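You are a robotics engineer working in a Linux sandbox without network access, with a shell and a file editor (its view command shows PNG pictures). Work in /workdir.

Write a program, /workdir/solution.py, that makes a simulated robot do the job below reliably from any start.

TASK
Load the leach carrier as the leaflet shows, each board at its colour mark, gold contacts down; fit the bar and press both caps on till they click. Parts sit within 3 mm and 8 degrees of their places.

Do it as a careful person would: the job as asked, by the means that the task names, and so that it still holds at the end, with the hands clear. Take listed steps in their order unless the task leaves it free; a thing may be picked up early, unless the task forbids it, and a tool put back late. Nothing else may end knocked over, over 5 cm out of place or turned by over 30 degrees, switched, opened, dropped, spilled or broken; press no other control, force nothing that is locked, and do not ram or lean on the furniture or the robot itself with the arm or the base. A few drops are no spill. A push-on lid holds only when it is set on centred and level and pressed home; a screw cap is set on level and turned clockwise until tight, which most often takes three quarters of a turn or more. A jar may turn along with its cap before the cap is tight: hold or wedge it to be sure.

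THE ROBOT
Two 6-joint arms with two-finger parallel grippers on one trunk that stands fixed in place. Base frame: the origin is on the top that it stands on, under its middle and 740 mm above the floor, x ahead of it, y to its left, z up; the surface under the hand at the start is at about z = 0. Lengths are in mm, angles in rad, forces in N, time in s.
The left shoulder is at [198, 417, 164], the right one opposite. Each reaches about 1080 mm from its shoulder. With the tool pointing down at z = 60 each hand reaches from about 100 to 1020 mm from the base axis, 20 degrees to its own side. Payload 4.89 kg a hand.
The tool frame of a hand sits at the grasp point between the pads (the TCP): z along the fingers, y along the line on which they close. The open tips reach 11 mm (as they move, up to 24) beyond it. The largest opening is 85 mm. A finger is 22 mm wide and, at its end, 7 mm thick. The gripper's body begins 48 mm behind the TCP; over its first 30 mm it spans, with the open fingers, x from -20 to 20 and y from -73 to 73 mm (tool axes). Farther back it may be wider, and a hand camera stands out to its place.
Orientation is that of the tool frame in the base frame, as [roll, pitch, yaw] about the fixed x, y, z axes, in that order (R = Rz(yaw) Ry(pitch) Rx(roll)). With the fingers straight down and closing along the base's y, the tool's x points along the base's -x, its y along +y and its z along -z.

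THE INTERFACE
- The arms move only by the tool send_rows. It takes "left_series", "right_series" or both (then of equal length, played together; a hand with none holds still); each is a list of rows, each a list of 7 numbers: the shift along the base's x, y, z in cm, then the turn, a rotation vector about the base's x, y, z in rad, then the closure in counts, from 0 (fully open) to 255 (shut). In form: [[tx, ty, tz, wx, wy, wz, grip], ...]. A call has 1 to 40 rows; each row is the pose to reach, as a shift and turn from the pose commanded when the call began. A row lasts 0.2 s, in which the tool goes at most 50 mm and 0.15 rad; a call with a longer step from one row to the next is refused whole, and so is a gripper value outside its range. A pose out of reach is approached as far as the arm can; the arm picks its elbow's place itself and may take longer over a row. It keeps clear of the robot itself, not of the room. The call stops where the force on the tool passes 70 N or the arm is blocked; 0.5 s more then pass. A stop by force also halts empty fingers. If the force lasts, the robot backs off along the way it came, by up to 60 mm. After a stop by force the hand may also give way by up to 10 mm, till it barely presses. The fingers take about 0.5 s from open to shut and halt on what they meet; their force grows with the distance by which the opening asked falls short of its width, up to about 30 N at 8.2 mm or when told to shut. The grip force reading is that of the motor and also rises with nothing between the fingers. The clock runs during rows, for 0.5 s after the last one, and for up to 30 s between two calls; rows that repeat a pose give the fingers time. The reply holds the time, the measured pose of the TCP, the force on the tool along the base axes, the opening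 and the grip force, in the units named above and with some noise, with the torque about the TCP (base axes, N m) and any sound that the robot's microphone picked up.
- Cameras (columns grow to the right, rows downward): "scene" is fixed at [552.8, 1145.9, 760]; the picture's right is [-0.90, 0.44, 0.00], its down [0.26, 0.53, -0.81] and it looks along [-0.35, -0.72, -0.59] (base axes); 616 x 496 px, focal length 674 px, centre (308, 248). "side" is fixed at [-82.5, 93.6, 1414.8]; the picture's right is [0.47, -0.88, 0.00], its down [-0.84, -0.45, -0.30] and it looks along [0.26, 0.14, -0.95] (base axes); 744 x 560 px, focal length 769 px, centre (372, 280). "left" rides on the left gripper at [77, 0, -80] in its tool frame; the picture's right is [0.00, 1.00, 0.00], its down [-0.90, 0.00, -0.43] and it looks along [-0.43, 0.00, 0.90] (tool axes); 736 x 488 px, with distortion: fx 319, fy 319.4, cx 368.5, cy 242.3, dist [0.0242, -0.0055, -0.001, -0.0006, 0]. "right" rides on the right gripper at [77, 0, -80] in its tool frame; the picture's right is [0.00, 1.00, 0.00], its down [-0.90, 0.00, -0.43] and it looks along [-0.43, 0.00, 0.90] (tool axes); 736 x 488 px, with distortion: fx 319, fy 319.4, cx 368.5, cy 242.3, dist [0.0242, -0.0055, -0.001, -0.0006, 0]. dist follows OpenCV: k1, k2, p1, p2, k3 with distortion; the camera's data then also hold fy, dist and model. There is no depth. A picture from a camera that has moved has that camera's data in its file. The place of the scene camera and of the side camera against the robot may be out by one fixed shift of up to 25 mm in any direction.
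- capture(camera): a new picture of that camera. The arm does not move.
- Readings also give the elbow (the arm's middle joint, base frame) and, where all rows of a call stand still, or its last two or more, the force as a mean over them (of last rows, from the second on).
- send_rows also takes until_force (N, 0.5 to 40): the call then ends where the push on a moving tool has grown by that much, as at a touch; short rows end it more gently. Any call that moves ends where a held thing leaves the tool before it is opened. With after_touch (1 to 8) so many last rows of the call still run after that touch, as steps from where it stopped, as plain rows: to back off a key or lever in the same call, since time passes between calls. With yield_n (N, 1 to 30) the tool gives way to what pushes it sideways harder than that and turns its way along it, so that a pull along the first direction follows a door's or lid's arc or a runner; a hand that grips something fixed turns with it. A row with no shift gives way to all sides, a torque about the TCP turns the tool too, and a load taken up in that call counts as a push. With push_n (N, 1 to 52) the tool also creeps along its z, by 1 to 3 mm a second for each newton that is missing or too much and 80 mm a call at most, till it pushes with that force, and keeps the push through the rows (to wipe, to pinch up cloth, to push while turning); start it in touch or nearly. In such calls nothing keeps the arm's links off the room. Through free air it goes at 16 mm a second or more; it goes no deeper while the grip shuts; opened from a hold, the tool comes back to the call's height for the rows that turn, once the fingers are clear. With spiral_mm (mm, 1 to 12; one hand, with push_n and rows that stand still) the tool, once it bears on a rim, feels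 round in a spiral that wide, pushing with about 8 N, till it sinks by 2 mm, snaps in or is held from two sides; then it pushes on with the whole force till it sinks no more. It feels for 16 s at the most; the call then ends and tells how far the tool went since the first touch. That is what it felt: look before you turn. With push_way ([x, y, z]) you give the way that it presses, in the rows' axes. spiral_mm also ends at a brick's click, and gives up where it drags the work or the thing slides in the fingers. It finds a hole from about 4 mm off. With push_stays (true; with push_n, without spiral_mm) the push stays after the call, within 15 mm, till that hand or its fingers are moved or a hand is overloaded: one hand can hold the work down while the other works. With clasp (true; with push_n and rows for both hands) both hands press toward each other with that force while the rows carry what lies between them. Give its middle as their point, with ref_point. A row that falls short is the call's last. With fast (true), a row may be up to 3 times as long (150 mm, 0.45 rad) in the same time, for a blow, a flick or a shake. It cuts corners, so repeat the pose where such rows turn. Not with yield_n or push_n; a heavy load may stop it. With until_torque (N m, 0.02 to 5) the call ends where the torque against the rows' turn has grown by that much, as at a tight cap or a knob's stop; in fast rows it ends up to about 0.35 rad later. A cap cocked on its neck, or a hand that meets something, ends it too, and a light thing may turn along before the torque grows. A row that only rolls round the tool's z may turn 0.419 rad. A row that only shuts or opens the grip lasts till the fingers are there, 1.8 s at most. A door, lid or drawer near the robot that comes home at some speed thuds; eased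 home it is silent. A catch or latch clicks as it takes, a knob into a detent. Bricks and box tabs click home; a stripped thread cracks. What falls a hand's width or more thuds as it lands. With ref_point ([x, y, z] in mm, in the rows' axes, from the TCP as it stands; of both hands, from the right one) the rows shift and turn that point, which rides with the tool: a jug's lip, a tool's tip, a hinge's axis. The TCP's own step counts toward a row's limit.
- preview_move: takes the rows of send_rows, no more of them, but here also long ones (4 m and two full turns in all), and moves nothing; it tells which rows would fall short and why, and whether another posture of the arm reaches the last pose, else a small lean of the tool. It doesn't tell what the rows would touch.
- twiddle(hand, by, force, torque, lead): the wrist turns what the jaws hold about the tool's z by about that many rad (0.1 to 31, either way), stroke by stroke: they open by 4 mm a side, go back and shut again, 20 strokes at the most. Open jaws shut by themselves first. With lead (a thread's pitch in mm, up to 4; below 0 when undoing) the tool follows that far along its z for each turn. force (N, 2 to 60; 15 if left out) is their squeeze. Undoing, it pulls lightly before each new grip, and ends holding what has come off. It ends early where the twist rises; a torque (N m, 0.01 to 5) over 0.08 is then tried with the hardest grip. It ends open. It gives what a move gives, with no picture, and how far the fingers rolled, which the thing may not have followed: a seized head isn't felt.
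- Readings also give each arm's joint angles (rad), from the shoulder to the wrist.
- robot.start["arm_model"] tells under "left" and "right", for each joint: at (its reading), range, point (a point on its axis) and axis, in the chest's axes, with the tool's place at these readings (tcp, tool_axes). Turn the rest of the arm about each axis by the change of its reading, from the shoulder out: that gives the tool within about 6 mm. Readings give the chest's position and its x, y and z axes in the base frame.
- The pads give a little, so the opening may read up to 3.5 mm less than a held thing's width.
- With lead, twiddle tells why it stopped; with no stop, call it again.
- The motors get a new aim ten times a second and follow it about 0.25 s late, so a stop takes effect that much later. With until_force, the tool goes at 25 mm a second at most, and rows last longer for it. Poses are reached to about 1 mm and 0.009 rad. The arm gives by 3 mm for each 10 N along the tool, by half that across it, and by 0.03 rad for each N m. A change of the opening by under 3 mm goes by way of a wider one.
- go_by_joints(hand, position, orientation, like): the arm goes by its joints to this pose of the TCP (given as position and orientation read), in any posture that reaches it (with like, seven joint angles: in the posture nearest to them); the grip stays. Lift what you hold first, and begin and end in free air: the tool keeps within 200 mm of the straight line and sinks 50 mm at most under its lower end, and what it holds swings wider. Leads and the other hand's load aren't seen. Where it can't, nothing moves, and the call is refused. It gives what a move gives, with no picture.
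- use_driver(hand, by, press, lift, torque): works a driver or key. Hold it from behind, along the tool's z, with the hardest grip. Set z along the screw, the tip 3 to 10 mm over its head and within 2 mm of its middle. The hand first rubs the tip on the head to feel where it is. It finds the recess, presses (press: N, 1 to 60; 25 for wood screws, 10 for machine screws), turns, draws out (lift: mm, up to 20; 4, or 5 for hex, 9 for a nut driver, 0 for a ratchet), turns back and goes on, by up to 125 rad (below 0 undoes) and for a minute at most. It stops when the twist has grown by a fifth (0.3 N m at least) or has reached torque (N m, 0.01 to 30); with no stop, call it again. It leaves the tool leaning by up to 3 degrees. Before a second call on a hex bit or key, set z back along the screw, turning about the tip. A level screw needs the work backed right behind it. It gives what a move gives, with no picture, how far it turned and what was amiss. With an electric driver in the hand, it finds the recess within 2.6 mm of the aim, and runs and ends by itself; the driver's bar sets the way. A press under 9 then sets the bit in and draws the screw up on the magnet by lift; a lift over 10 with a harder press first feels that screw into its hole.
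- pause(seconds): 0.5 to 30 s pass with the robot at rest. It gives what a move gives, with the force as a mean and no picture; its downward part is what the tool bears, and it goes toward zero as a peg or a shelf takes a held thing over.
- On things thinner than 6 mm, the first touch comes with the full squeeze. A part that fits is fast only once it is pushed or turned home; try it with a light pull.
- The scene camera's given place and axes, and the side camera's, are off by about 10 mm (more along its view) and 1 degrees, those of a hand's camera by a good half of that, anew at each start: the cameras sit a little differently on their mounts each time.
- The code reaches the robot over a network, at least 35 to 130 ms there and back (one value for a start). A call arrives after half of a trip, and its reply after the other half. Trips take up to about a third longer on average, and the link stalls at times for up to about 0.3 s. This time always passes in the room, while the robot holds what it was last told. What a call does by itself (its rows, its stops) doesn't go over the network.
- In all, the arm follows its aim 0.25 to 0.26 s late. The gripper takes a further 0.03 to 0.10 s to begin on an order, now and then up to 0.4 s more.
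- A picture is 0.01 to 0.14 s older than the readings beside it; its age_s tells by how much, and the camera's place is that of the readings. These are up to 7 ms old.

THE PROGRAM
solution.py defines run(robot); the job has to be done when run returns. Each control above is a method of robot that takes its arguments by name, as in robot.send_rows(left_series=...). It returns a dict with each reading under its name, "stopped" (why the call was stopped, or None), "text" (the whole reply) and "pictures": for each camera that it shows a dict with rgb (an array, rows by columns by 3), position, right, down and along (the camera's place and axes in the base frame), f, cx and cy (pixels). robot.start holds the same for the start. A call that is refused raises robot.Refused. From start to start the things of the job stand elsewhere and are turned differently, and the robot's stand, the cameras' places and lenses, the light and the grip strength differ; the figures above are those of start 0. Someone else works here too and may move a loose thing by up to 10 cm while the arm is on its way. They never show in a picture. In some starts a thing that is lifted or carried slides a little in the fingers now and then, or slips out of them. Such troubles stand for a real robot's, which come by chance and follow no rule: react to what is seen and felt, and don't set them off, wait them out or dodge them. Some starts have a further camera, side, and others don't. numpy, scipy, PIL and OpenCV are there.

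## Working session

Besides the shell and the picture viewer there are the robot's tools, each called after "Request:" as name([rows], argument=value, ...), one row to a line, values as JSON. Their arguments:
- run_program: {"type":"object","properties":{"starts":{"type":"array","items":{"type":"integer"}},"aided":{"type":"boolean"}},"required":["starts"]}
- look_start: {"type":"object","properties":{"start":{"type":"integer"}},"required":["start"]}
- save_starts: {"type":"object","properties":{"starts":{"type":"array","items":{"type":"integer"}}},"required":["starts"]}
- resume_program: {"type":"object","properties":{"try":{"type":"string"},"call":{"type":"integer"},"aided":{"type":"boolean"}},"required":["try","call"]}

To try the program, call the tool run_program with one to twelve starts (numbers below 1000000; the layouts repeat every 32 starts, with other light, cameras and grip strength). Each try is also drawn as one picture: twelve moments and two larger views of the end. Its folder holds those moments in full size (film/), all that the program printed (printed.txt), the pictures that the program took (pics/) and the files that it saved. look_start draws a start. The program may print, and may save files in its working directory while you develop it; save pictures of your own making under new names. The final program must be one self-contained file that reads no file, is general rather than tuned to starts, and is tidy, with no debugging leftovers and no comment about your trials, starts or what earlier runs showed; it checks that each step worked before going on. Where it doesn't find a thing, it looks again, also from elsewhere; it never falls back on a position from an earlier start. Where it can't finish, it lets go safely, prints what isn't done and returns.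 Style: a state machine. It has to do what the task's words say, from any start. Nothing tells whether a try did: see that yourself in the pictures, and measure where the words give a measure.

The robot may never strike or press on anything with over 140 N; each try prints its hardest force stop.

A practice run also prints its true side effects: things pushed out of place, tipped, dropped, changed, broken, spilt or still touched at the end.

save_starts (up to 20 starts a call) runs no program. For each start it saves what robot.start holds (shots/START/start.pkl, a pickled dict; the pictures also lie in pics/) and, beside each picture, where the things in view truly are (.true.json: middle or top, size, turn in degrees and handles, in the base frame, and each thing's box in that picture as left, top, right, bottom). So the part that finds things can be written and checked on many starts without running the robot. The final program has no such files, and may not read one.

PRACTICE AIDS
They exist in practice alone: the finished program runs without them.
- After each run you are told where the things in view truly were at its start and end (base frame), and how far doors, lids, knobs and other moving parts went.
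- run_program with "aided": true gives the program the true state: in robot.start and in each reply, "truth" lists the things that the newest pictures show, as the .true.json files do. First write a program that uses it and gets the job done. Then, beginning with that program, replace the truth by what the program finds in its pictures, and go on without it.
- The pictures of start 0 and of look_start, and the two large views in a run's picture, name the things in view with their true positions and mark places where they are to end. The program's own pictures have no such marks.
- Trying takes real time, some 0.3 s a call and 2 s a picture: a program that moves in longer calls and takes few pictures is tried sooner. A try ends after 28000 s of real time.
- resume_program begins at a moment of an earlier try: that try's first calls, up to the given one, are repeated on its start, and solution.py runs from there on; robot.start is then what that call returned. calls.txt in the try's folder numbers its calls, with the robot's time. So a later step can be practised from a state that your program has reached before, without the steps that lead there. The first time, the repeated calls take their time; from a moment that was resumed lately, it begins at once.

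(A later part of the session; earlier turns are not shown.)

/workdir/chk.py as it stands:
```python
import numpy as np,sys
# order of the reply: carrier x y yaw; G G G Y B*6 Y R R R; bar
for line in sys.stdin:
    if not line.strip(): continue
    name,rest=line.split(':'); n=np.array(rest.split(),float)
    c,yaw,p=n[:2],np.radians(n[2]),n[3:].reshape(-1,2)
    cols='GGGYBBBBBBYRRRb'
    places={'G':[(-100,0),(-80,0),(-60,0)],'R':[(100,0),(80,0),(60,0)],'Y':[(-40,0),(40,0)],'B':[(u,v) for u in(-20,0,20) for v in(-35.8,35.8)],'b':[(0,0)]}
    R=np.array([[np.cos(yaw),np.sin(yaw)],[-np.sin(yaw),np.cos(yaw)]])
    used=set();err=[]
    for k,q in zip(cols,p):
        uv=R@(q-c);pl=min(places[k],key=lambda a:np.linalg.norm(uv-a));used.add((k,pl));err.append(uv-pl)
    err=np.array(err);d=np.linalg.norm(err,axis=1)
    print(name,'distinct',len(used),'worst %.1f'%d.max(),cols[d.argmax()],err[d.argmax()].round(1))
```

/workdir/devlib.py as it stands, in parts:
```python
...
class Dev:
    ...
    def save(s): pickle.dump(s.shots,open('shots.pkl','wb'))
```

Request:
run_program(starts=[236,237,238,239,240,241,242,243,244,245,246,247])

```text
start 236: the program ran to its end; ended at 899 s after 605 calls; force stops 0; side effects: none; picture: runs/059_start236/film.png
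truly, at the start (base frame, mm): leach carrier middle [222.0, 119.0, 29.0], turned 2.0 degrees; green desktop board middle [268.0, 376.0, 23.0], turned -16.0 degrees; green desktop board middle [243.0, 291.0, 23.0], turned -16.0 degrees; green desktop board middle [287.0, -49.0, 23.0], turned -18.0 degrees; yellow divider middle [249.0, 312.0, 23.0], turned -16.0 degrees; blue laptop board middle [227.0, 365.0, 23.0], turned -16.0 degrees; blue laptop board middle [296.0, 344.0, 23.0], turned -16.0 degrees; blue laptop board middle [259.0, -17.0, 23.0], turned -18.0 degrees; blue laptop board middle [328.0, -40.0, 23.0], turned -18.0 degrees; blue laptop board middle [232.0, -101.0, 23.0], turned -18.0 degrees; blue laptop board middle [300.0, -123.0, 23.0], turned -18.0 degrees; yellow divider middle [280.0, -70.0, 23.0], turned -18.0 degrees; red desktop board middle [274.0, 397.0, 23.0], turned -16.0 degrees; red desktop board middle [255.0, 333.0, 23.0], turned -16.0 degrees; red desktop board middle [273.0, -91.0, 23.0], turned -18.0 degrees; grey clamp bar middle [423.0, 170.0, 24.0], turned -90.0 degrees
truly, at the end (base frame, mm): leach carrier middle [223.0, 119.0, 29.0], turned 2.0 degrees; green desktop board middle [162.0, 117.0, 23.0], turned 92.0 degrees; green desktop board middle [144.0, 117.0, 23.0], turned 92.0 degrees; green desktop board middle [123.0, 116.0, 23.0], turned 92.0 degrees; yellow divider middle [183.0, 117.0, 23.0], turned -88.0 degrees; blue laptop board middle [243.0, 84.0, 23.0], turned 92.0 degrees; blue laptop board middle [204.0, 83.0, 23.0], turned 92.0 degrees; blue laptop board middle [221.0, 156.0, 23.0], turned 92.0 degrees; blue laptop board middle [241.0, 155.0, 23.0], turned 92.0 degrees; blue laptop board middle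 [224.0, 84.0, 23.0], turned 92.0 degrees; blue laptop board middle [201.0, 154.0, 23.0], turned 92.0 degrees; yellow divider middle [261.0, 120.0, 23.0], turned -88.0 degrees; red desktop board middle [283.0, 121.0, 23.0], turned 92.0 degrees; red desktop board middle [303.0, 121.0, 23.0], turned 92.0 degrees; red desktop board middle [322.0, 122.0, 23.0], turned 92.0 degrees; grey clamp bar middle [222.0, 119.0, 63.0], turned 2.0 degrees
INSERT_BOARD: a part slipped out of the fingers
The carrier is loaded and closed.

start 237: the program ran to its end; ended at 808 s after 590 calls; force stops 0; side effects: none; picture: runs/059_start237/film.png
truly, at the start (base frame, mm): leach carrier middle [227.0, 79.0, 29.0], turned -166.0 degrees; green desktop board middle [326.0, 387.0, 23.0], turned -26.0 degrees; green desktop board middle [288.0, 309.0, 23.0], turned -26.0 degrees; green desktop board middle [321.0, -116.0, 23.0], turned 1.0 degrees; yellow divider middle [297.0, 328.0, 23.0], turned -26.0 degrees; blue laptop board middle [284.0, 384.0, 23.0], turned -26.0 degrees; blue laptop board middle [349.0, 352.0, 23.0], turned -26.0 degrees; blue laptop board middle [284.0, -95.0, 23.0], turned 1.0 degrees; blue laptop board middle [356.0, -94.0, 23.0], turned 1.0 degrees; blue laptop board middle [286.0, -183.0, 23.0], turned 1.0 degrees; blue laptop board middle [358.0, -182.0, 23.0], turned 1.0 degrees; yellow divider middle [321.0, -138.0, 23.0], turned 1.0 degrees; red desktop board middle [336.0, 407.0, 23.0], turned -26.0 degrees; red desktop board middle [307.0, 348.0, 23.0], turned -26.0 degrees; red desktop board middle [322.0, -160.0, 23.0], turned 1.0 degrees; grey clamp bar middle [453.0, 105.0, 24.0], turned -93.0 degrees
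truly, at the end (base frame, mm): leach carrier middle [227.0, 79.0, 29.0], turned -166.0 degrees; green desktop board middle [285.0, 95.0, 23.0], turned -76.0 degrees; green desktop board middle [305.0, 99.0, 23.0], turned -76.0 degrees; green desktop board middle [324.0, 104.0, 23.0], turned -76.0 degrees; yellow divider middle [188.0, 69.0, 23.0], turned 104.0 degrees; blue laptop board middle [237.0, 119.0, 23.0], turned -76.0 degrees; blue laptop board middle [217.0, 40.0, 23.0], turned -76.0 degrees; blue laptop board middle [255.0, 50.0, 23.0], turned -76.0 degrees; blue laptop board middle [236.0, 44.0, 23.0], turned -76.0 degrees; blue laptop board middle [218.0, 115.0, 23.0], turned -75.0 degrees; blue laptop board middle [199.0, 110.0, 23.0], turned -76.0 degrees; yellow divider middle [265.0, 89.0, 23.0], turned -76.0 degrees; red desktop board middle [150.0, 61.0, 23.0], turned -76.0 degrees; red desktop board middle [169.0, 64.0, 23.0], turned -76.0 degrees; red desktop board middle [130.0, 54.0, 23.0], turned -76.0 degrees; grey clamp bar middle [227.0, 79.0, 63.0], turned 14.0 degrees
The carrier is loaded and closed.

start 238: the program ran to its end; ended at 833 s after 551 calls; force stops 0; side effects: none; picture: runs/059_start238/film.png
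truly, at the start (base frame, mm): leach carrier middle [222.0, 176.0, 29.0], turned 18.0 degrees; green desktop board middle [233.0, 424.0, 23.0], turned 13.0 degrees; green desktop board middle [253.0, 338.0, 23.0], turned 13.0 degrees; green desktop board middle [277.0, -71.0, 23.0], turned 8.0 degrees; yellow divider middle [248.0, 359.0, 23.0], turned 13.0 degrees; blue laptop board middle [203.0, 394.0, 23.0], turned 13.0 degrees; blue laptop board middle [273.0, 410.0, 23.0], turned 13.0 degrees; blue laptop board middle [238.0, -54.0, 23.0], turned 8.0 degrees; blue laptop board middle [309.0, -44.0, 23.0], turned 8.0 degrees; blue laptop board middle [250.0, -141.0, 23.0], turned 8.0 degrees; blue laptop board middle [321.0, -131.0, 23.0], turned 8.0 degrees; yellow divider middle [280.0, -93.0, 23.0], turned 8.0 degrees; red desktop board middle [228.0, 445.0, 23.0], turned 13.0 degrees; red desktop board middle [243.0, 381.0, 23.0], turned 13.0 degrees; red desktop board middle [283.0, -115.0, 23.0], turned 8.0 degrees; grey clamp bar middle [430.0, 145.0, 24.0], turned -88.0 degrees
truly, at the end (base frame, mm): leach carrier middle [223.0, 177.0, 29.0], turned 18.0 degrees; green desktop board middle [165.0, 159.0, 23.0], turned 108.0 degrees; green desktop board middle [147.0, 152.0, 23.0], turned 108.0 degrees; green desktop board middle [127.0, 147.0, 23.0], turned 108.0 degrees; yellow divider middle [185.0, 165.0, 23.0], turned -72.0 degrees; blue laptop board middle [233.0, 143.0, 23.0], turned 108.0 degrees; blue laptop board middle [252.0, 149.0, 23.0], turned 108.0 degrees; blue laptop board middle [212.0, 212.0, 23.0], turned 108.0 degrees; blue laptop board middle [193.0, 205.0, 23.0], turned 108.0 degrees; blue laptop board middle [215.0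, 137.0, 23.0], turned 107.0 degrees; blue laptop board middle [231.0, 217.0, 23.0], turned 108.0 degrees; yellow divider middle [261.0, 189.0, 23.0], turned 108.0 degrees; red desktop board middle [300.0, 201.0, 23.0], turned 108.0 degrees; red desktop board middle [280.0, 195.0, 23.0], turned 108.0 degrees; red desktop board middle [318.0, 207.0, 23.0], turned 108.0 degrees; grey clamp bar middle [223.0, 177.0, 63.0], turned 18.0 degrees
PICK_CAP: the fingers missed a part
The carrier is loaded and closed.

start 239: the program ran to its end; ended at 791 s after 554 calls; force stops 0; side effects: none; picture: runs/059_start239/film.png
truly, at the start (base frame, mm): leach carrier middle [237.0, 116.0, 29.0], turned -79.0 degrees; green desktop board middle [256.0, 423.0, 23.0], turned -5.0 degrees; green desktop board middle [249.0, 335.0, 23.0], turned -5.0 degrees; green desktop board middle [393.0, -110.0, 23.0], turned 4.0 degrees; yellow divider middle [251.0, 357.0, 23.0], turned -5.0 degrees; blue laptop board middle [218.0, 404.0, 23.0], turned -5.0 degrees; blue laptop board middle [290.0, 398.0, 23.0], turned -5.0 degrees; blue laptop board middle [356.0, -90.0, 23.0], turned 4.0 degrees; blue laptop board middle [428.0, -85.0, 23.0], turned 4.0 degrees; blue laptop board middle [362.0, -178.0, 23.0], turned 4.0 degrees; blue laptop board middle [434.0, -173.0, 23.0], turned 4.0 degrees; yellow divider middle [395.0, -132.0, 23.0], turned 4.0 degrees; red desktop board middle [258.0, 445.0, 23.0], turned -5.0 degrees; red desktop board middle [252.0, 379.0, 23.0], turned -5.0 degrees; red desktop board middle [396.0, -154.0, 23.0], turned 4.0 degrees; grey clamp bar middle [406.0, 97.0, 24.0], turned 77.0 degrees
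truly, at the end (base frame, mm): leach carrier middle [238.0, 116.0, 29.0], turned -79.0 degrees; green desktop board middle [223.0, 195.0, 23.0], turned 11.0 degrees; green desktop board middle [226.0, 175.0, 23.0], turned 11.0 degrees; green desktop board middle [219.0, 214.0, 23.0], turned 11.0 degrees; yellow divider middle [245.0, 76.0, 23.0], turned -169.0 degrees; blue laptop board middle [203.0, 110.0, 23.0], turned 11.0 degrees; blue laptop board middle [198.0, 128.0, 23.0], turned 11.0 degrees; blue laptop board middle [269.0, 142.0, 23.0], turned 11.0 degrees; blue laptop board middle [278.0, 103.0, 23.0], turned 11.0 degrees; blue laptop board middle [206.0, 90.0, 23.0], turned 11.0 degrees; blue laptop board middle [273.0, 123.0, 23.0], turned 11.0 degrees; yellow divider middle [231.0, 155.0, 23.0], turned 11.0 degrees; red desktop board middle [250.0, 58.0, 23.0], turned 11.0 degrees; red desktop board middle [252.0, 37.0, 23.0], turned 11.0 degrees; red desktop board middle [257.0, 18.0, 23.0], turned 11.0 degrees; grey clamp bar middle [239.0, 116.0, 63.0], turned 101.0 degrees
The carrier is loaded and closed.

start 240: the program ran to its end; ended at 835 s after 584 calls; force stops 0; side effects: none; picture: runs/059_start240/film.png
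truly, at the start (base frame, mm): leach carrier middle [225.0, 114.0, 29.0], turned -78.0 degrees; green desktop board middle [349.0, 430.0, 23.0], turned 3.0 degrees; green desktop board middle [353.0, 342.0, 23.0], turned 3.0 degrees; green desktop board middle [323.0, -130.0, 23.0], turned 0.0 degrees; yellow divider middle [352.0, 364.0, 23.0], turned 3.0 degrees; blue laptop board middle [314.0, 406.0, 23.0], turned 3.0 degrees; blue laptop board middle [386.0, 410.0, 23.0], turned 3.0 degrees; blue laptop board middle [287.0, -108.0, 23.0], turned 0.0 degrees; blue laptop board middle [359.0, -108.0, 23.0], turned 0.0 degrees; blue laptop board middle [287.0, -196.0, 23.0], turned 0.0 degrees; blue laptop board middle [359.0, -196.0, 23.0], turned 0.0 degrees; yellow divider middle [323.0, -152.0, 23.0], turned 0.0 degrees; red desktop board middle [348.0, 452.0, 23.0], turned 3.0 degrees; red desktop board middle [351.0, 386.0, 23.0], turned 3.0 degrees; red desktop board middle [323.0, -174.0, 23.0], turned 0.0 degrees; grey clamp bar middle [426.0, 124.0, 24.0], turned -87.0 degrees
truly, at the end (base frame, mm): leach carrier middle [224.0, 113.0, 29.0], turned -78.0 degrees; green desktop board middle [207.0, 191.0, 23.0], turned 12.0 degrees; green desktop board middle [212.0, 172.0, 23.0], turned 12.0 degrees; green desktop board middle [204.0, 211.0, 23.0], turned 12.0 degrees; yellow divider middle [216.0, 153.0, 23.0], turned 12.0 degrees; blue laptop board middle [260.0, 122.0, 23.0], turned 12.0 degrees; blue laptop board middle [255.0, 139.0, 23.0], turned 12.0 degrees; blue laptop board middle [186.0, 125.0, 23.0], turned 12.0 degrees; blue laptop board middle [264.0, 101.0, 23.0], turned 12.0 degrees; blue laptop board middle [194.0, 86.0, 23.0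], turned 12.0 degrees; blue laptop board middle [188.0, 105.0, 23.0], turned 12.0 degrees; yellow divider middle [232.0, 75.0, 23.0], turned 12.0 degrees; red desktop board middle [236.0, 54.0, 23.0], turned 12.0 degrees; red desktop board middle [241.0, 34.0, 23.0], turned 12.0 degrees; red desktop board middle [246.0, 15.0, 23.0], turned 12.0 degrees; grey clamp bar middle [224.0, 113.0, 63.0], turned -78.0 degrees
The carrier is loaded and closed.

start 241: the program ran to its end; ended at 861 s after 562 calls; force stops 0; side effects: none; picture: runs/059_start241/film.png
truly, at the start (base frame, mm): leach carrier middle [326.0, 129.0, 29.0], turned 96.0 degrees; green desktop board middle [319.0, 402.0, 23.0], turned 3.0 degrees; green desktop board middle [324.0, 314.0, 23.0], turned 3.0 degrees; green desktop board middle [441.0, -116.0, 23.0], turned -27.0 degrees; yellow divider middle [322.0, 336.0, 23.0], turned 3.0 degrees; blue laptop board middle [284.0, 378.0, 23.0], turned 3.0 degrees; blue laptop board middle [356.0, 382.0, 23.0], turned 3.0 degrees; blue laptop board middle [419.0, -80.0, 23.0], turned -27.0 degrees; blue laptop board middle [483.0, -113.0, 23.0], turned -27.0 degrees; blue laptop board middle [379.0, -158.0, 23.0], turned -27.0 degrees; blue laptop board middle [443.0, -191.0, 23.0], turned -27.0 degrees; yellow divider middle [431.0, -136.0, 23.0], turned -27.0 degrees; red desktop board middle [318.0, 424.0, 23.0], turned 3.0 degrees; red desktop board middle [321.0, 358.0, 23.0], turned 3.0 degrees; red desktop board middle [421.0, -155.0, 23.0], turned -27.0 degrees; grey clamp bar middle [451.0, 145.0, 24.0], turned -90.0 degrees
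truly, at the end (base frame, mm): leach carrier middle [325.0, 129.0, 29.0], turned 96.0 degrees; green desktop board middle [333.0, 50.0, 23.0], turned -174.0 degrees; green desktop board middle [332.0, 69.0, 23.0], turned -174.0 degrees; green desktop board middle [336.0, 29.0, 23.0], turned -174.0 degrees; yellow divider middle [330.0, 88.0, 23.0], turned -174.0 degrees; blue laptop board middle [364.0, 113.0, 23.0], turned -174.0 degrees; blue laptop board middle [291.0, 105.0, 23.0], turned -174.0 degrees; blue laptop board middle [362.0, 133.0, 23.0], turned -174.0 degrees; blue laptop board middle [288.0, 145.0, 23.0], turned -174.0 degrees; blue laptop board middle [359.0, 152.0, 23.0], turned -174.0 degrees; blue laptop board middle [290.0, 125.0, 23.0], turned -174.0 degrees; yellow divider middle [321.0, 167.0, 23.0], turned 6.0 degrees; red desktop board middle [320.0, 187.0, 23.0], turned -174.0 degrees; red desktop board middle [317.0, 209.0, 23.0], turned -174.0 degrees; red desktop board middle [316.0, 228.0, 23.0], turned -174.0 degrees; grey clamp bar middle [325.0, 128.0, 63.0], turned -84.0 degrees
The carrier is loaded and closed.

start 242: the program ran to its end; ended at 1347 s after 888 calls; force stops 0; side effects: none; picture: runs/059_start242/film.png
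truly, at the start (base frame, mm): leach carrier middle [343.0, 181.0, 29.0], turned -93.0 degrees; green desktop board middle [305.0, 484.0, 23.0], turned -12.0 degrees; green desktop board middle [287.0, 398.0, 23.0], turned -12.0 degrees; green desktop board middle [282.0, -66.0, 23.0], turned -5.0 degrees; yellow divider middle [292.0, 419.0, 23.0], turned -12.0 degrees; blue laptop board middle [265.0, 469.0, 23.0], turned -12.0 degrees; blue laptop board middle [336.0, 455.0, 23.0], turned -12.0 degrees; blue laptop board middle [248.0, -41.0, 23.0], turned -5.0 degrees; blue laptop board middle [319.0, -47.0, 23.0], turned -5.0 degrees; blue laptop board middle [240.0, -129.0, 23.0], turned -5.0 degrees; blue laptop board middle [312.0, -135.0, 23.0], turned -5.0 degrees; yellow divider middle [280.0, -88.0, 23.0], turned -5.0 degrees; red desktop board middle [310.0, 505.0, 23.0], turned -12.0 degrees; red desktop board middle [296.0, 441.0, 23.0], turned -12.0 degrees; red desktop board middle [278.0, -110.0, 23.0], turned -5.0 degrees; grey clamp bar middle [472.0, 246.0, 24.0], turned -93.0 degrees
truly, at the end (base frame, mm): leach carrier middle [343.0, 175.0, 29.0], turned -92.0 degrees; green desktop board middle [345.0, 255.0, 23.0], turned -2.0 degrees; green desktop board middle [344.0, 235.0, 23.0], turned -2.0 degrees; green desktop board middle [347.0, 275.0, 23.0], turned -2.0 degrees; yellow divider middle [345.0, 214.0, 23.0], turned -2.0 degrees; blue laptop board middle [308.0, 196.0, 23.0], turned -2.0 degrees; blue laptop board middle [379.0, 193.0, 23.0], turned -2.0 degrees; blue laptop board middle [377.0, 154.0, 23.0], turned -2.0 degrees; blue laptop board middle [378.0, 173.0, 23.0], turned -2.0 degrees; blue laptop board middle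 [306.0, 156.0, 23.0], turned -2.0 degrees; blue laptop board middle [307.0, 176.0, 23.0], turned -2.0 degrees; yellow divider middle [340.0, 135.0, 23.0], turned -2.0 degrees; red desktop board middle [340.0, 115.0, 23.0], turned -2.0 degrees; red desktop board middle [339.0, 95.0, 23.0], turned -2.0 degrees; red desktop board middle [340.0, 75.0, 23.0], turned -2.0 degrees; grey clamp bar middle [343.0, 174.0, 63.0], turned -92.0 degrees
INSERT_BOARD: a part slipped out of the fingers
DRAG_STRAY: the fingertips missed a fallen board
DRAG_STRAY: the fingertips missed a fallen board
LIFT_STRAY: no hand reaches a part
LIFT_STRAY: no hand reaches a part
PICK_CAP: the fingers missed a part
The carrier is loaded and closed.

start 243: the program ran to its end; ended at 772 s after 549 calls; force stops 0; side effects: none; picture: runs/059_start243/film.png
truly, at the start (base frame, mm): leach carrier middle [250.0, 133.0, 29.0], turned -152.0 degrees; green desktop board middle [338.0, 411.0, 23.0], turned 12.0 degrees; green desktop board middle [357.0, 326.0, 23.0], turned 12.0 degrees; green desktop board middle [338.0, -133.0, 23.0], turned -24.0 degrees; yellow divider middle [353.0, 347.0, 23.0], turned 12.0 degrees; blue laptop board middle [308.0, 382.0, 23.0], turned 12.0 degrees; blue laptop board middle [378.0, 398.0, 23.0], turned 12.0 degrees; blue laptop board middle [315.0, -98.0, 23.0], turned -24.0 degrees; blue laptop board middle [380.0, -128.0, 23.0], turned -24.0 degrees; blue laptop board middle [279.0, -179.0, 23.0], turned -24.0 degrees; blue laptop board middle [344.0, -208.0, 23.0], turned -24.0 degrees; yellow divider middle [329.0, -153.0, 23.0], turned -24.0 degrees; red desktop board middle [334.0, 433.0, 23.0], turned 12.0 degrees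; red desktop board middle [348.0, 368.0, 23.0], turned 12.0 degrees; red desktop board middle [321.0, -173.0, 23.0], turned -24.0 degrees; grey clamp bar middle [478.0, 45.0, 24.0], turned -93.0 degrees
truly, at the end (base frame, mm): leach carrier middle [250.0, 134.0, 29.0], turned -152.0 degrees; green desktop board middle [303.0, 163.0, 23.0], turned -62.0 degrees; green desktop board middle [321.0, 171.0, 23.0], turned -62.0 degrees; green desktop board middle [339.0, 180.0, 23.0], turned -62.0 degrees; yellow divider middle [216.0, 115.0, 23.0], turned -62.0 degrees; blue laptop board middle [267.0, 102.0, 23.0], turned -62.0 degrees; blue laptop board middle [250.0, 92.0, 23.0], turned -62.0 degrees; blue laptop board middle [284.0, 112.0, 23.0], turned -62.0 degrees; blue laptop board middle [216.0, 156.0, 23.0], turned -62.0 degrees; blue laptop board middle [250.0, 176.0, 23.0], turned -62.0 degrees; blue laptop board middle [233.0, 166.0, 23.0], turned -62.0 degrees; yellow divider middle [285.0, 152.0, 23.0], turned 118.0 degrees; red desktop board middle [179.0, 96.0, 23.0], turned -62.0 degrees; red desktop board middle [197.0, 106.0, 23.0], turned -62.0 degrees; red desktop board middle [161.0, 87.0, 23.0], turned -62.0 degrees; grey clamp bar middle [250.0, 134.0, 63.0], turned 28.0 degrees
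The carrier is loaded and closed.

start 244: the program ran to its end; ended at 784 s after 552 calls; force stops 0; side effects: none; picture: runs/059_start244/film.png
truly, at the start (base frame, mm): leach carrier middle [174.0, 121.0, 29.0], turned -92.0 degrees; green desktop board middle [312.0, 424.0, 23.0], turned 8.0 degrees; green desktop board middle [324.0, 336.0, 23.0], turned 8.0 degrees; green desktop board middle [414.0, -109.0, 23.0], turned 16.0 degrees; yellow divider middle [321.0, 358.0, 23.0], turned 8.0 degrees; blue laptop board middle [280.0, 397.0, 23.0], turned 8.0 degrees; blue laptop board middle [351.0, 407.0, 23.0], turned 8.0 degrees; blue laptop board middle [374.0, -97.0, 23.0], turned 16.0 degrees; blue laptop board middle [443.0, -78.0, 23.0], turned 16.0 degrees; blue laptop board middle [397.0, -182.0, 23.0], turned 16.0 degrees; blue laptop board middle [467.0, -163.0, 23.0], turned 16.0 degrees; yellow divider middle [420.0, -130.0, 23.0], turned 16.0 degrees; red desktop board middle [309.0, 445.0, 23.0], turned 8.0 degrees; red desktop board middle [318.0, 380.0, 23.0], turned 8.0 degrees; red desktop board middle [426.0, -151.0, 23.0], turned 16.0 degrees; grey clamp bar middle [438.0, 198.0, 24.0], turned -91.0 degrees
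truly, at the end (base frame, mm): leach carrier middle [174.0, 121.0, 29.0], turned -92.0 degrees; green desktop board middle [175.0, 200.0, 23.0], turned -2.0 degrees; green desktop board middle [175.0, 181.0, 23.0], turned -2.0 degrees; green desktop board middle [177.0, 221.0, 23.0], turned -2.0 degrees; yellow divider middle [175.0, 161.0, 23.0], turned -2.0 degrees; blue laptop board middle [139.0, 142.0, 23.0], turned -2.0 degrees; blue laptop board middle [208.0, 99.0, 23.0], turned -2.0 degrees; blue laptop board middle [138.0, 122.0, 23.0], turned -2.0 degrees; blue laptop board middle [210.0, 119.0, 23.0], turned -2.0 degrees; blue laptop board middle [137.0, 102.0, 23.0], turned -2.0 degrees; blue laptop board middle [210.0, 140.0, 23.0], turned -2.0 degrees; yellow divider middle [172.0, 81.0, 23.0], turned -2.0 degrees; red desktop board middle [172.0, 61.0, 23.0], turned -2.0 degrees; red desktop board middle [171.0, 41.0, 23.0], turned -2.0 degrees; red desktop board middle [170.0, 21.0, 23.0], turned -2.0 degrees; grey clamp bar middle [173.0, 121.0, 63.0], turned -92.0 degrees
The carrier is loaded and closed.

start 245: the program ran to its end; ended at 742 s after 546 calls; force stops 0; side effects: none; picture: runs/059_start245/film.png
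truly, at the start (base frame, mm): leach carrier middle [291.0, 137.0, 29.0], turned -88.0 degrees; green desktop board middle [351.0, 438.0, 23.0], turned 0.0 degrees; green desktop board middle [351.0, 350.0, 23.0], turned 0.0 degrees; green desktop board middle [275.0, -128.0, 23.0], turned 20.0 degrees; yellow divider middle [351.0, 372.0, 23.0], turned 0.0 degrees; blue laptop board middle [315.0, 416.0, 23.0], turned 0.0 degrees; blue laptop board middle [387.0, 416.0, 23.0], turned 0.0 degrees; blue laptop board middle [234.0, -119.0, 23.0], turned 20.0 degrees; blue laptop board middle [302.0, -95.0, 23.0], turned 20.0 degrees; blue laptop board middle [264.0, -202.0, 23.0], turned 20.0 degrees; blue laptop board middle [332.0, -178.0, 23.0], turned 20.0 degrees; yellow divider middle [283.0, -149.0, 23.0], turned 20.0 degrees; red desktop board middle [351.0, 460.0, 23.0], turned 0.0 degrees; red desktop board middle [351.0, 394.0, 23.0], turned 0.0 degrees; red desktop board middle [290.0, -169.0, 23.0], turned 20.0 degrees; grey clamp bar middle [449.0, 169.0, 24.0], turned 76.0 degrees
truly, at the end (base frame, mm): leach carrier middle [290.0, 137.0, 29.0], turned -88.0 degrees; green desktop board middle [287.0, 216.0, 23.0], turned 2.0 degrees; green desktop board middle [288.0, 197.0, 23.0], turned 2.0 degrees; green desktop board middle [286.0, 237.0, 23.0], turned 3.0 degrees; yellow divider middle [288.0, 177.0, 23.0], turned 2.0 degrees; blue laptop board middle [256.0, 114.0, 23.0], turned 2.0 degrees; blue laptop board middle [325.0, 158.0, 23.0], turned 2.0 degrees; blue laptop board middle [253.0, 155.0, 23.0], turned 2.0 degrees; blue laptop board middle [326.0, 138.0, 23.0], turned 2.0 degrees; blue laptop board middle [255.0, 136.0, 23.0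], turned 3.0 degrees; blue laptop board middle [326.0, 119.0, 23.0], turned 2.0 degrees; yellow divider middle [291.0, 98.0, 23.0], turned 2.0 degrees; red desktop board middle [293.0, 77.0, 23.0], turned 2.0 degrees; red desktop board middle [293.0, 57.0, 23.0], turned 2.0 degrees; red desktop board middle [295.0, 37.0, 23.0], turned 3.0 degrees; grey clamp bar middle [290.0, 136.0, 63.0], turned 92.0 degrees
The carrier is loaded and closed.

start 246: the program ran to its end; ended at 834 s after 587 calls; force stops 0; side effects: none; picture: runs/059_start246/film.png
truly, at the start (base frame, mm): leach carrier middle [267.0, 64.0, 29.0], turned -2.0 degrees; green desktop board middle [359.0, 396.0, 23.0], turned 10.0 degrees; green desktop board middle [374.0, 309.0, 23.0], turned 10.0 degrees; green desktop board middle [366.0, -105.0, 23.0], turned -11.0 degrees; yellow divider middle [370.0, 331.0, 23.0], turned 10.0 degrees; blue laptop board middle [327.0, 368.0, 23.0], turned 10.0 degrees; blue laptop board middle [398.0, 381.0, 23.0], turned 10.0 degrees; blue laptop board middle [335.0, -77.0, 23.0], turned -11.0 degrees; blue laptop board middle [405.0, -90.0, 23.0], turned -11.0 degrees; blue laptop board middle [318.0, -163.0, 23.0], turned -11.0 degrees; blue laptop board middle [389.0, -177.0, 23.0], turned -11.0 degrees; yellow divider middle [362.0, -127.0, 23.0], turned -11.0 degrees; red desktop board middle [355.0, 417.0, 23.0], turned 10.0 degrees; red desktop board middle [366.0, 352.0, 23.0], turned 10.0 degrees; red desktop board middle [358.0, -148.0, 23.0], turned -11.0 degrees; grey clamp bar middle [459.0, 112.0, 24.0], turned -92.0 degrees
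truly, at the end (base frame, mm): leach carrier middle [267.0, 65.0, 29.0], turned -2.0 degrees; green desktop board middle [207.0, 67.0, 23.0], turned 88.0 degrees; green desktop board middle [187.0, 68.0, 23.0], turned 88.0 degrees; green desktop board middle [167.0, 68.0, 23.0], turned 88.0 degrees; yellow divider middle [306.0, 64.0, 23.0], turned 88.0 degrees; blue laptop board middle [268.0, 101.0, 23.0], turned 88.0 degrees; blue laptop board middle [288.0, 100.0, 23.0], turned 88.0 degrees; blue laptop board middle [285.0, 29.0, 23.0], turned 88.0 degrees; blue laptop board middle [249.0, 102.0, 23.0], turned 88.0 degrees; blue laptop board middle [245.0, 30.0, 23.0], turned 87.0 degrees; blue laptop board middle [265.0, 28.0, 23.0], turned 88.0 degrees; yellow divider middle [226.0, 66.0, 23.0], turned -92.0 degrees; red desktop board middle [347.0, 62.0, 23.0], turned 88.0 degrees; red desktop board middle [327.0, 63.0, 23.0], turned 88.0 degrees; red desktop board middle [367.0, 60.0, 23.0], turned 88.0 degrees; grey clamp bar middle [268.0, 65.0, 63.0], turned -2.0 degrees
PICK_BOARD: a part slipped out of the fingers
PICK_BOARD: a part slipped out of the fingers
The carrier is loaded and closed.

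start 247: the program ran to its end; ended at 940 s after 670 calls; force stops 0; side effects: none; picture: runs/059_start247/film.png
truly, at the start (base frame, mm): leach carrier middle [228.0, 108.0, 29.0], turned -81.0 degrees; green desktop board middle [335.0, 404.0, 23.0], turned -3.0 degrees; green desktop board middle [331.0, 316.0, 23.0], turned -3.0 degrees; green desktop board middle [379.0, -135.0, 23.0], turned -25.0 degrees; yellow divider middle [332.0, 338.0, 23.0], turned -3.0 degrees; blue laptop board middle [298.0, 383.0, 23.0], turned -3.0 degrees; blue laptop board middle [370.0, 380.0, 23.0], turned -3.0 degrees; blue laptop board middle [355.0, -100.0, 23.0], turned -25.0 degrees; blue laptop board middle [420.0, -130.0, 23.0], turned -25.0 degrees; blue laptop board middle [318.0, -179.0, 23.0], turned -25.0 degrees; blue laptop board middle [383.0, -210.0, 23.0], turned -25.0 degrees; yellow divider middle [369.0, -155.0, 23.0], turned -25.0 degrees; red desktop board middle [336.0, 426.0, 23.0], turned -3.0 degrees; red desktop board middle [333.0, 360.0, 23.0], turned -3.0 degrees; red desktop board middle [360.0, -175.0, 23.0], turned -25.0 degrees; grey clamp bar middle [416.0, 121.0, 24.0], turned 83.0 degrees
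truly, at the end (base frame, mm): leach carrier middle [228.0, 107.0, 29.0], turned -81.0 degrees; green desktop board middle [216.0, 186.0, 23.0], turned 9.0 degrees; green desktop board middle [218.0, 166.0, 23.0], turned 9.0 degrees; green desktop board middle [213.0, 206.0, 23.0], turned 9.0 degrees; yellow divider middle [235.0, 67.0, 23.0], turned -171.0 degrees; blue laptop board middle [263.0, 114.0, 23.0], turned 9.0 degrees; blue laptop board middle [260.0, 132.0, 23.0], turned 9.0 degrees; blue laptop board middle [188.0, 122.0, 23.0], turned 9.0 degrees; blue laptop board middle [266.0, 93.0, 23.0], turned 9.0 degrees; blue laptop board middle [195.0, 81.0, 23.0], turned 9.0 degrees; blue laptop board middle [192.0, 101.0, 23.0], turned 9.0 degrees; yellow divider middle [221.0, 146.0, 23.0], turned -171.0 degrees; red desktop board middle [237.0, 49.0, 23.0], turned 9.0 degrees; red desktop board middle [241.0, 28.0, 23.0], turned 9.0 degrees; red desktop board middle [243.0, 8.0, 23.0], turned 9.0 degrees; grey clamp bar middle [227.0, 106.0, 63.0], turned 99.0 degrees
PICK_BOARD: a part slipped out of the fingers
The carrier is loaded and closed.
```

```bash
cd /workdir; cp solution.py final_run59.py; python3 chk.py <<'E'
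236: 223 119 2 162 117 144 117 123 116 183 117 243 84 204 83 221 156 241 155 224 84 201 154 261 120 283 121 303 121 322 122 222 119
237: 227 79 -166 285 95 305 99 324 104 188 69 237 119 217 40 255 50 236 44 218 115 199 110 265 89 150 61 169 64 130 54 227 79
238: 223 177 18 165 159 147 152 127 147 185 165 233 143 252 149 212 212 193 205 215 137 231 217 261 189 300 201 280 195 318 207 223 177
239: 238 116 -79 223 195 226 175 219 214 245 76 203 110 198 128 269 142 278 103 206 90 273 123 231 155 250 58 252 37 257 18 239 116
240: 224 113 -78 207 191 212 172 204 211 216 153 260 122 255 139 186 125 264 101 194 86 188 105 232 75 236 54 241 34 246 15 224 113
241: 325 129 96 333 50 332 69 336 29 330 88 364 113 291 105 362 133 288 145 359 152 290 125 321 167 320 187 317 209 316 228 325 128
242: 343 175 -92 345 255 344 235 347 275 345 214 308 196 379 193 377 154 378 173 306 156 307 176 340 135 340 115 339 95 340 75 343 174
243: 250 134 -152 303 163 321 171 339 180 216 115 267 102 250 92 284 112 216 156 250 176 233 166 285 152 179 96 197 106 161 87 250 134
244: 174 121 -92 175 200 175 181 177 221 175 161 139 142 208 99 138 122 210 119 137 102 210 140 172 81 172 61 171 41 170 21 173 121
245: 290 137 -88 287 216 288 197 286 237 288 177 256 114 325 158 253 155 326 138 255 136 326 119 291 98 293 77 293 57 295 37 290 136
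246: 267 65 -2 207 67 187 68 167 68 306 64 268 101 288 100 285 29 249 102 245 30 265 28 226 66 347 62 327 63 367 60 268 65
247: 228 107 -81 216 186 218 166 213 206 235 67 263 114 260 132 188 122 266 93 195 81 192 101 221 146 237 49 241 28 243 8 227 106
E
python3 - <<'E'
import glob,os
from PIL import Image,ImageDraw
W=Image.new('RGB',(3*620,4*411))
for i,s in enumerate(range(236,248)):
    fs=sorted(glob.glob(f'/workdir/runs/059_start{s}/pics/*.png'),key=lambda f:int(os.path.basename(f).split('_')[0]))
    print(s,[os.path.basename(f) for f in fs[-3:]])
    im=Image.open(fs[-1]).convert('RGB').resize((620,411));ImageDraw.Draw(im).text((3,3),str(s),fill='yellow');W.paste(im,(i%3*620,i//3*411))
W.save('/workdir/v/a.png')
fs=sorted(glob.glob('/workdir/runs/059_start242/pics/*.png'));print([os.path.basename(f)[:5] for f in fs])
E
```

```text
236 distinct 15 worst 2.0 Y [-2.  -0.3]
237 distinct 15 worst 1.5 G [-0.1 -1.5]
238 distinct 15 worst 1.3 G [-0.6  1.1]
239 distinct 15 worst 1.3 R [ 0.2 -1.3]
240 distinct 15 worst 1.8 B [-1.3  1.3]
241 distinct 15 worst 2.1 R [-1.8 -1.1]
242 distinct 15 worst 1.6 Y [ 0.1 -1.6]
243 distinct 15 worst 1.3 Y [-1.1  0.8]
244 distinct 15 worst 2.0 G [ 1.  -1.8]
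245 distinct 15 worst 2.1 B [1.8 1. ]
246 distinct 15 worst 1.5 R [ 0.1 -1.5]
247 distinct 15 worst 1.7 B [-1.1 -1.4]
236 ['630_left.png', '640_left.png', '656_left.png']
237 ['617_left.png', '625_left.png', '639_left.png']
238 ['594_left.png', '597_left.png', '602_right.png']
239 ['580_left.png', '589_left.png', '603_left.png']
240 ['605_left.png', '614_left.png', '633_left.png']
241 ['589_left.png', '599_left.png', '613_left.png']
242 ['925_left.png', '933_left.png', '948_left.png']
243 ['572_left.png', '584_left.png', '597_left.png']
244 ['581_right.png', '589_right.png', '603_right.png']
245 ['568_left.png', '576_left.png', '593_left.png']
246 ['612_left.png', '622_left.png', '636_left.png']
247 ['705_left.png', '719_left.png', '723_left.png']
['000_l', '000_r', '000_s', '000_s', '008_l', '012_l', '017_l', '021_l', '024_l', '031_r', '034_r', '039_r', '043_r', '050_l', '054_l', '059_l', '063_l', '068_l', '073_l', '083_l', '094_l', '106_l', '116_l', '126_l', '137_l', '147_l', '154_l', '165_l', '174_l', '183_l', '194_l', '203_l', '207_l', '214_l', '225_l', '234_l', '240_l', '279_l', '288_l', '294_l', '318_l', '326_l', '334_l', '344_l', '353_l', '356_l', '364_l', '375_l', '383_l', '391_l', '413_l', '421_l', '424_l', '434_l', '444_l', '453_l', '460_l', '470_l', '481_l', '484_l', '487_l', '490_l', '494_l', '497_l', '501_l', '505_l', '514_l', '517_l', '521_l', '524_l', '528_l', '537_l', '541_l', '544_l', '547_l', '551_l', '562_r', '564_r', '566_r', '571_r', '575_r', '580_r', '584_r', '587_r', '592_r', '594_r', '596_r', '600_r', '603_r', '606_r', '609_r', '613_r', '617_r', '620_r', '625_r', '627_r', '631_r', '634_r', '637_r', '641_r', '646_r', '649_r', '652_r', '657_r', '660_r', '663_r', '666_r', '672_r', '675_r', '678_r', '683_r', '686_r', '689_r', '692_r', '697_r', '700_r',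 '703_r', '709_r', '711_r', '715_r', '719_r', '724_r', '727_r', '730_r', '740_r', '758_l', '765_l', '800_l', '809_l', '813_l', '819_l', '827_l', '830_l', '833_l', '836_l', '840_l', '851_l', '860_l', '869_l', '872_l', '878_r', '889_l', '892_l', '896_l', '906_l', '918_l', '921_l', '925_l', '933_l', '948_l']
```

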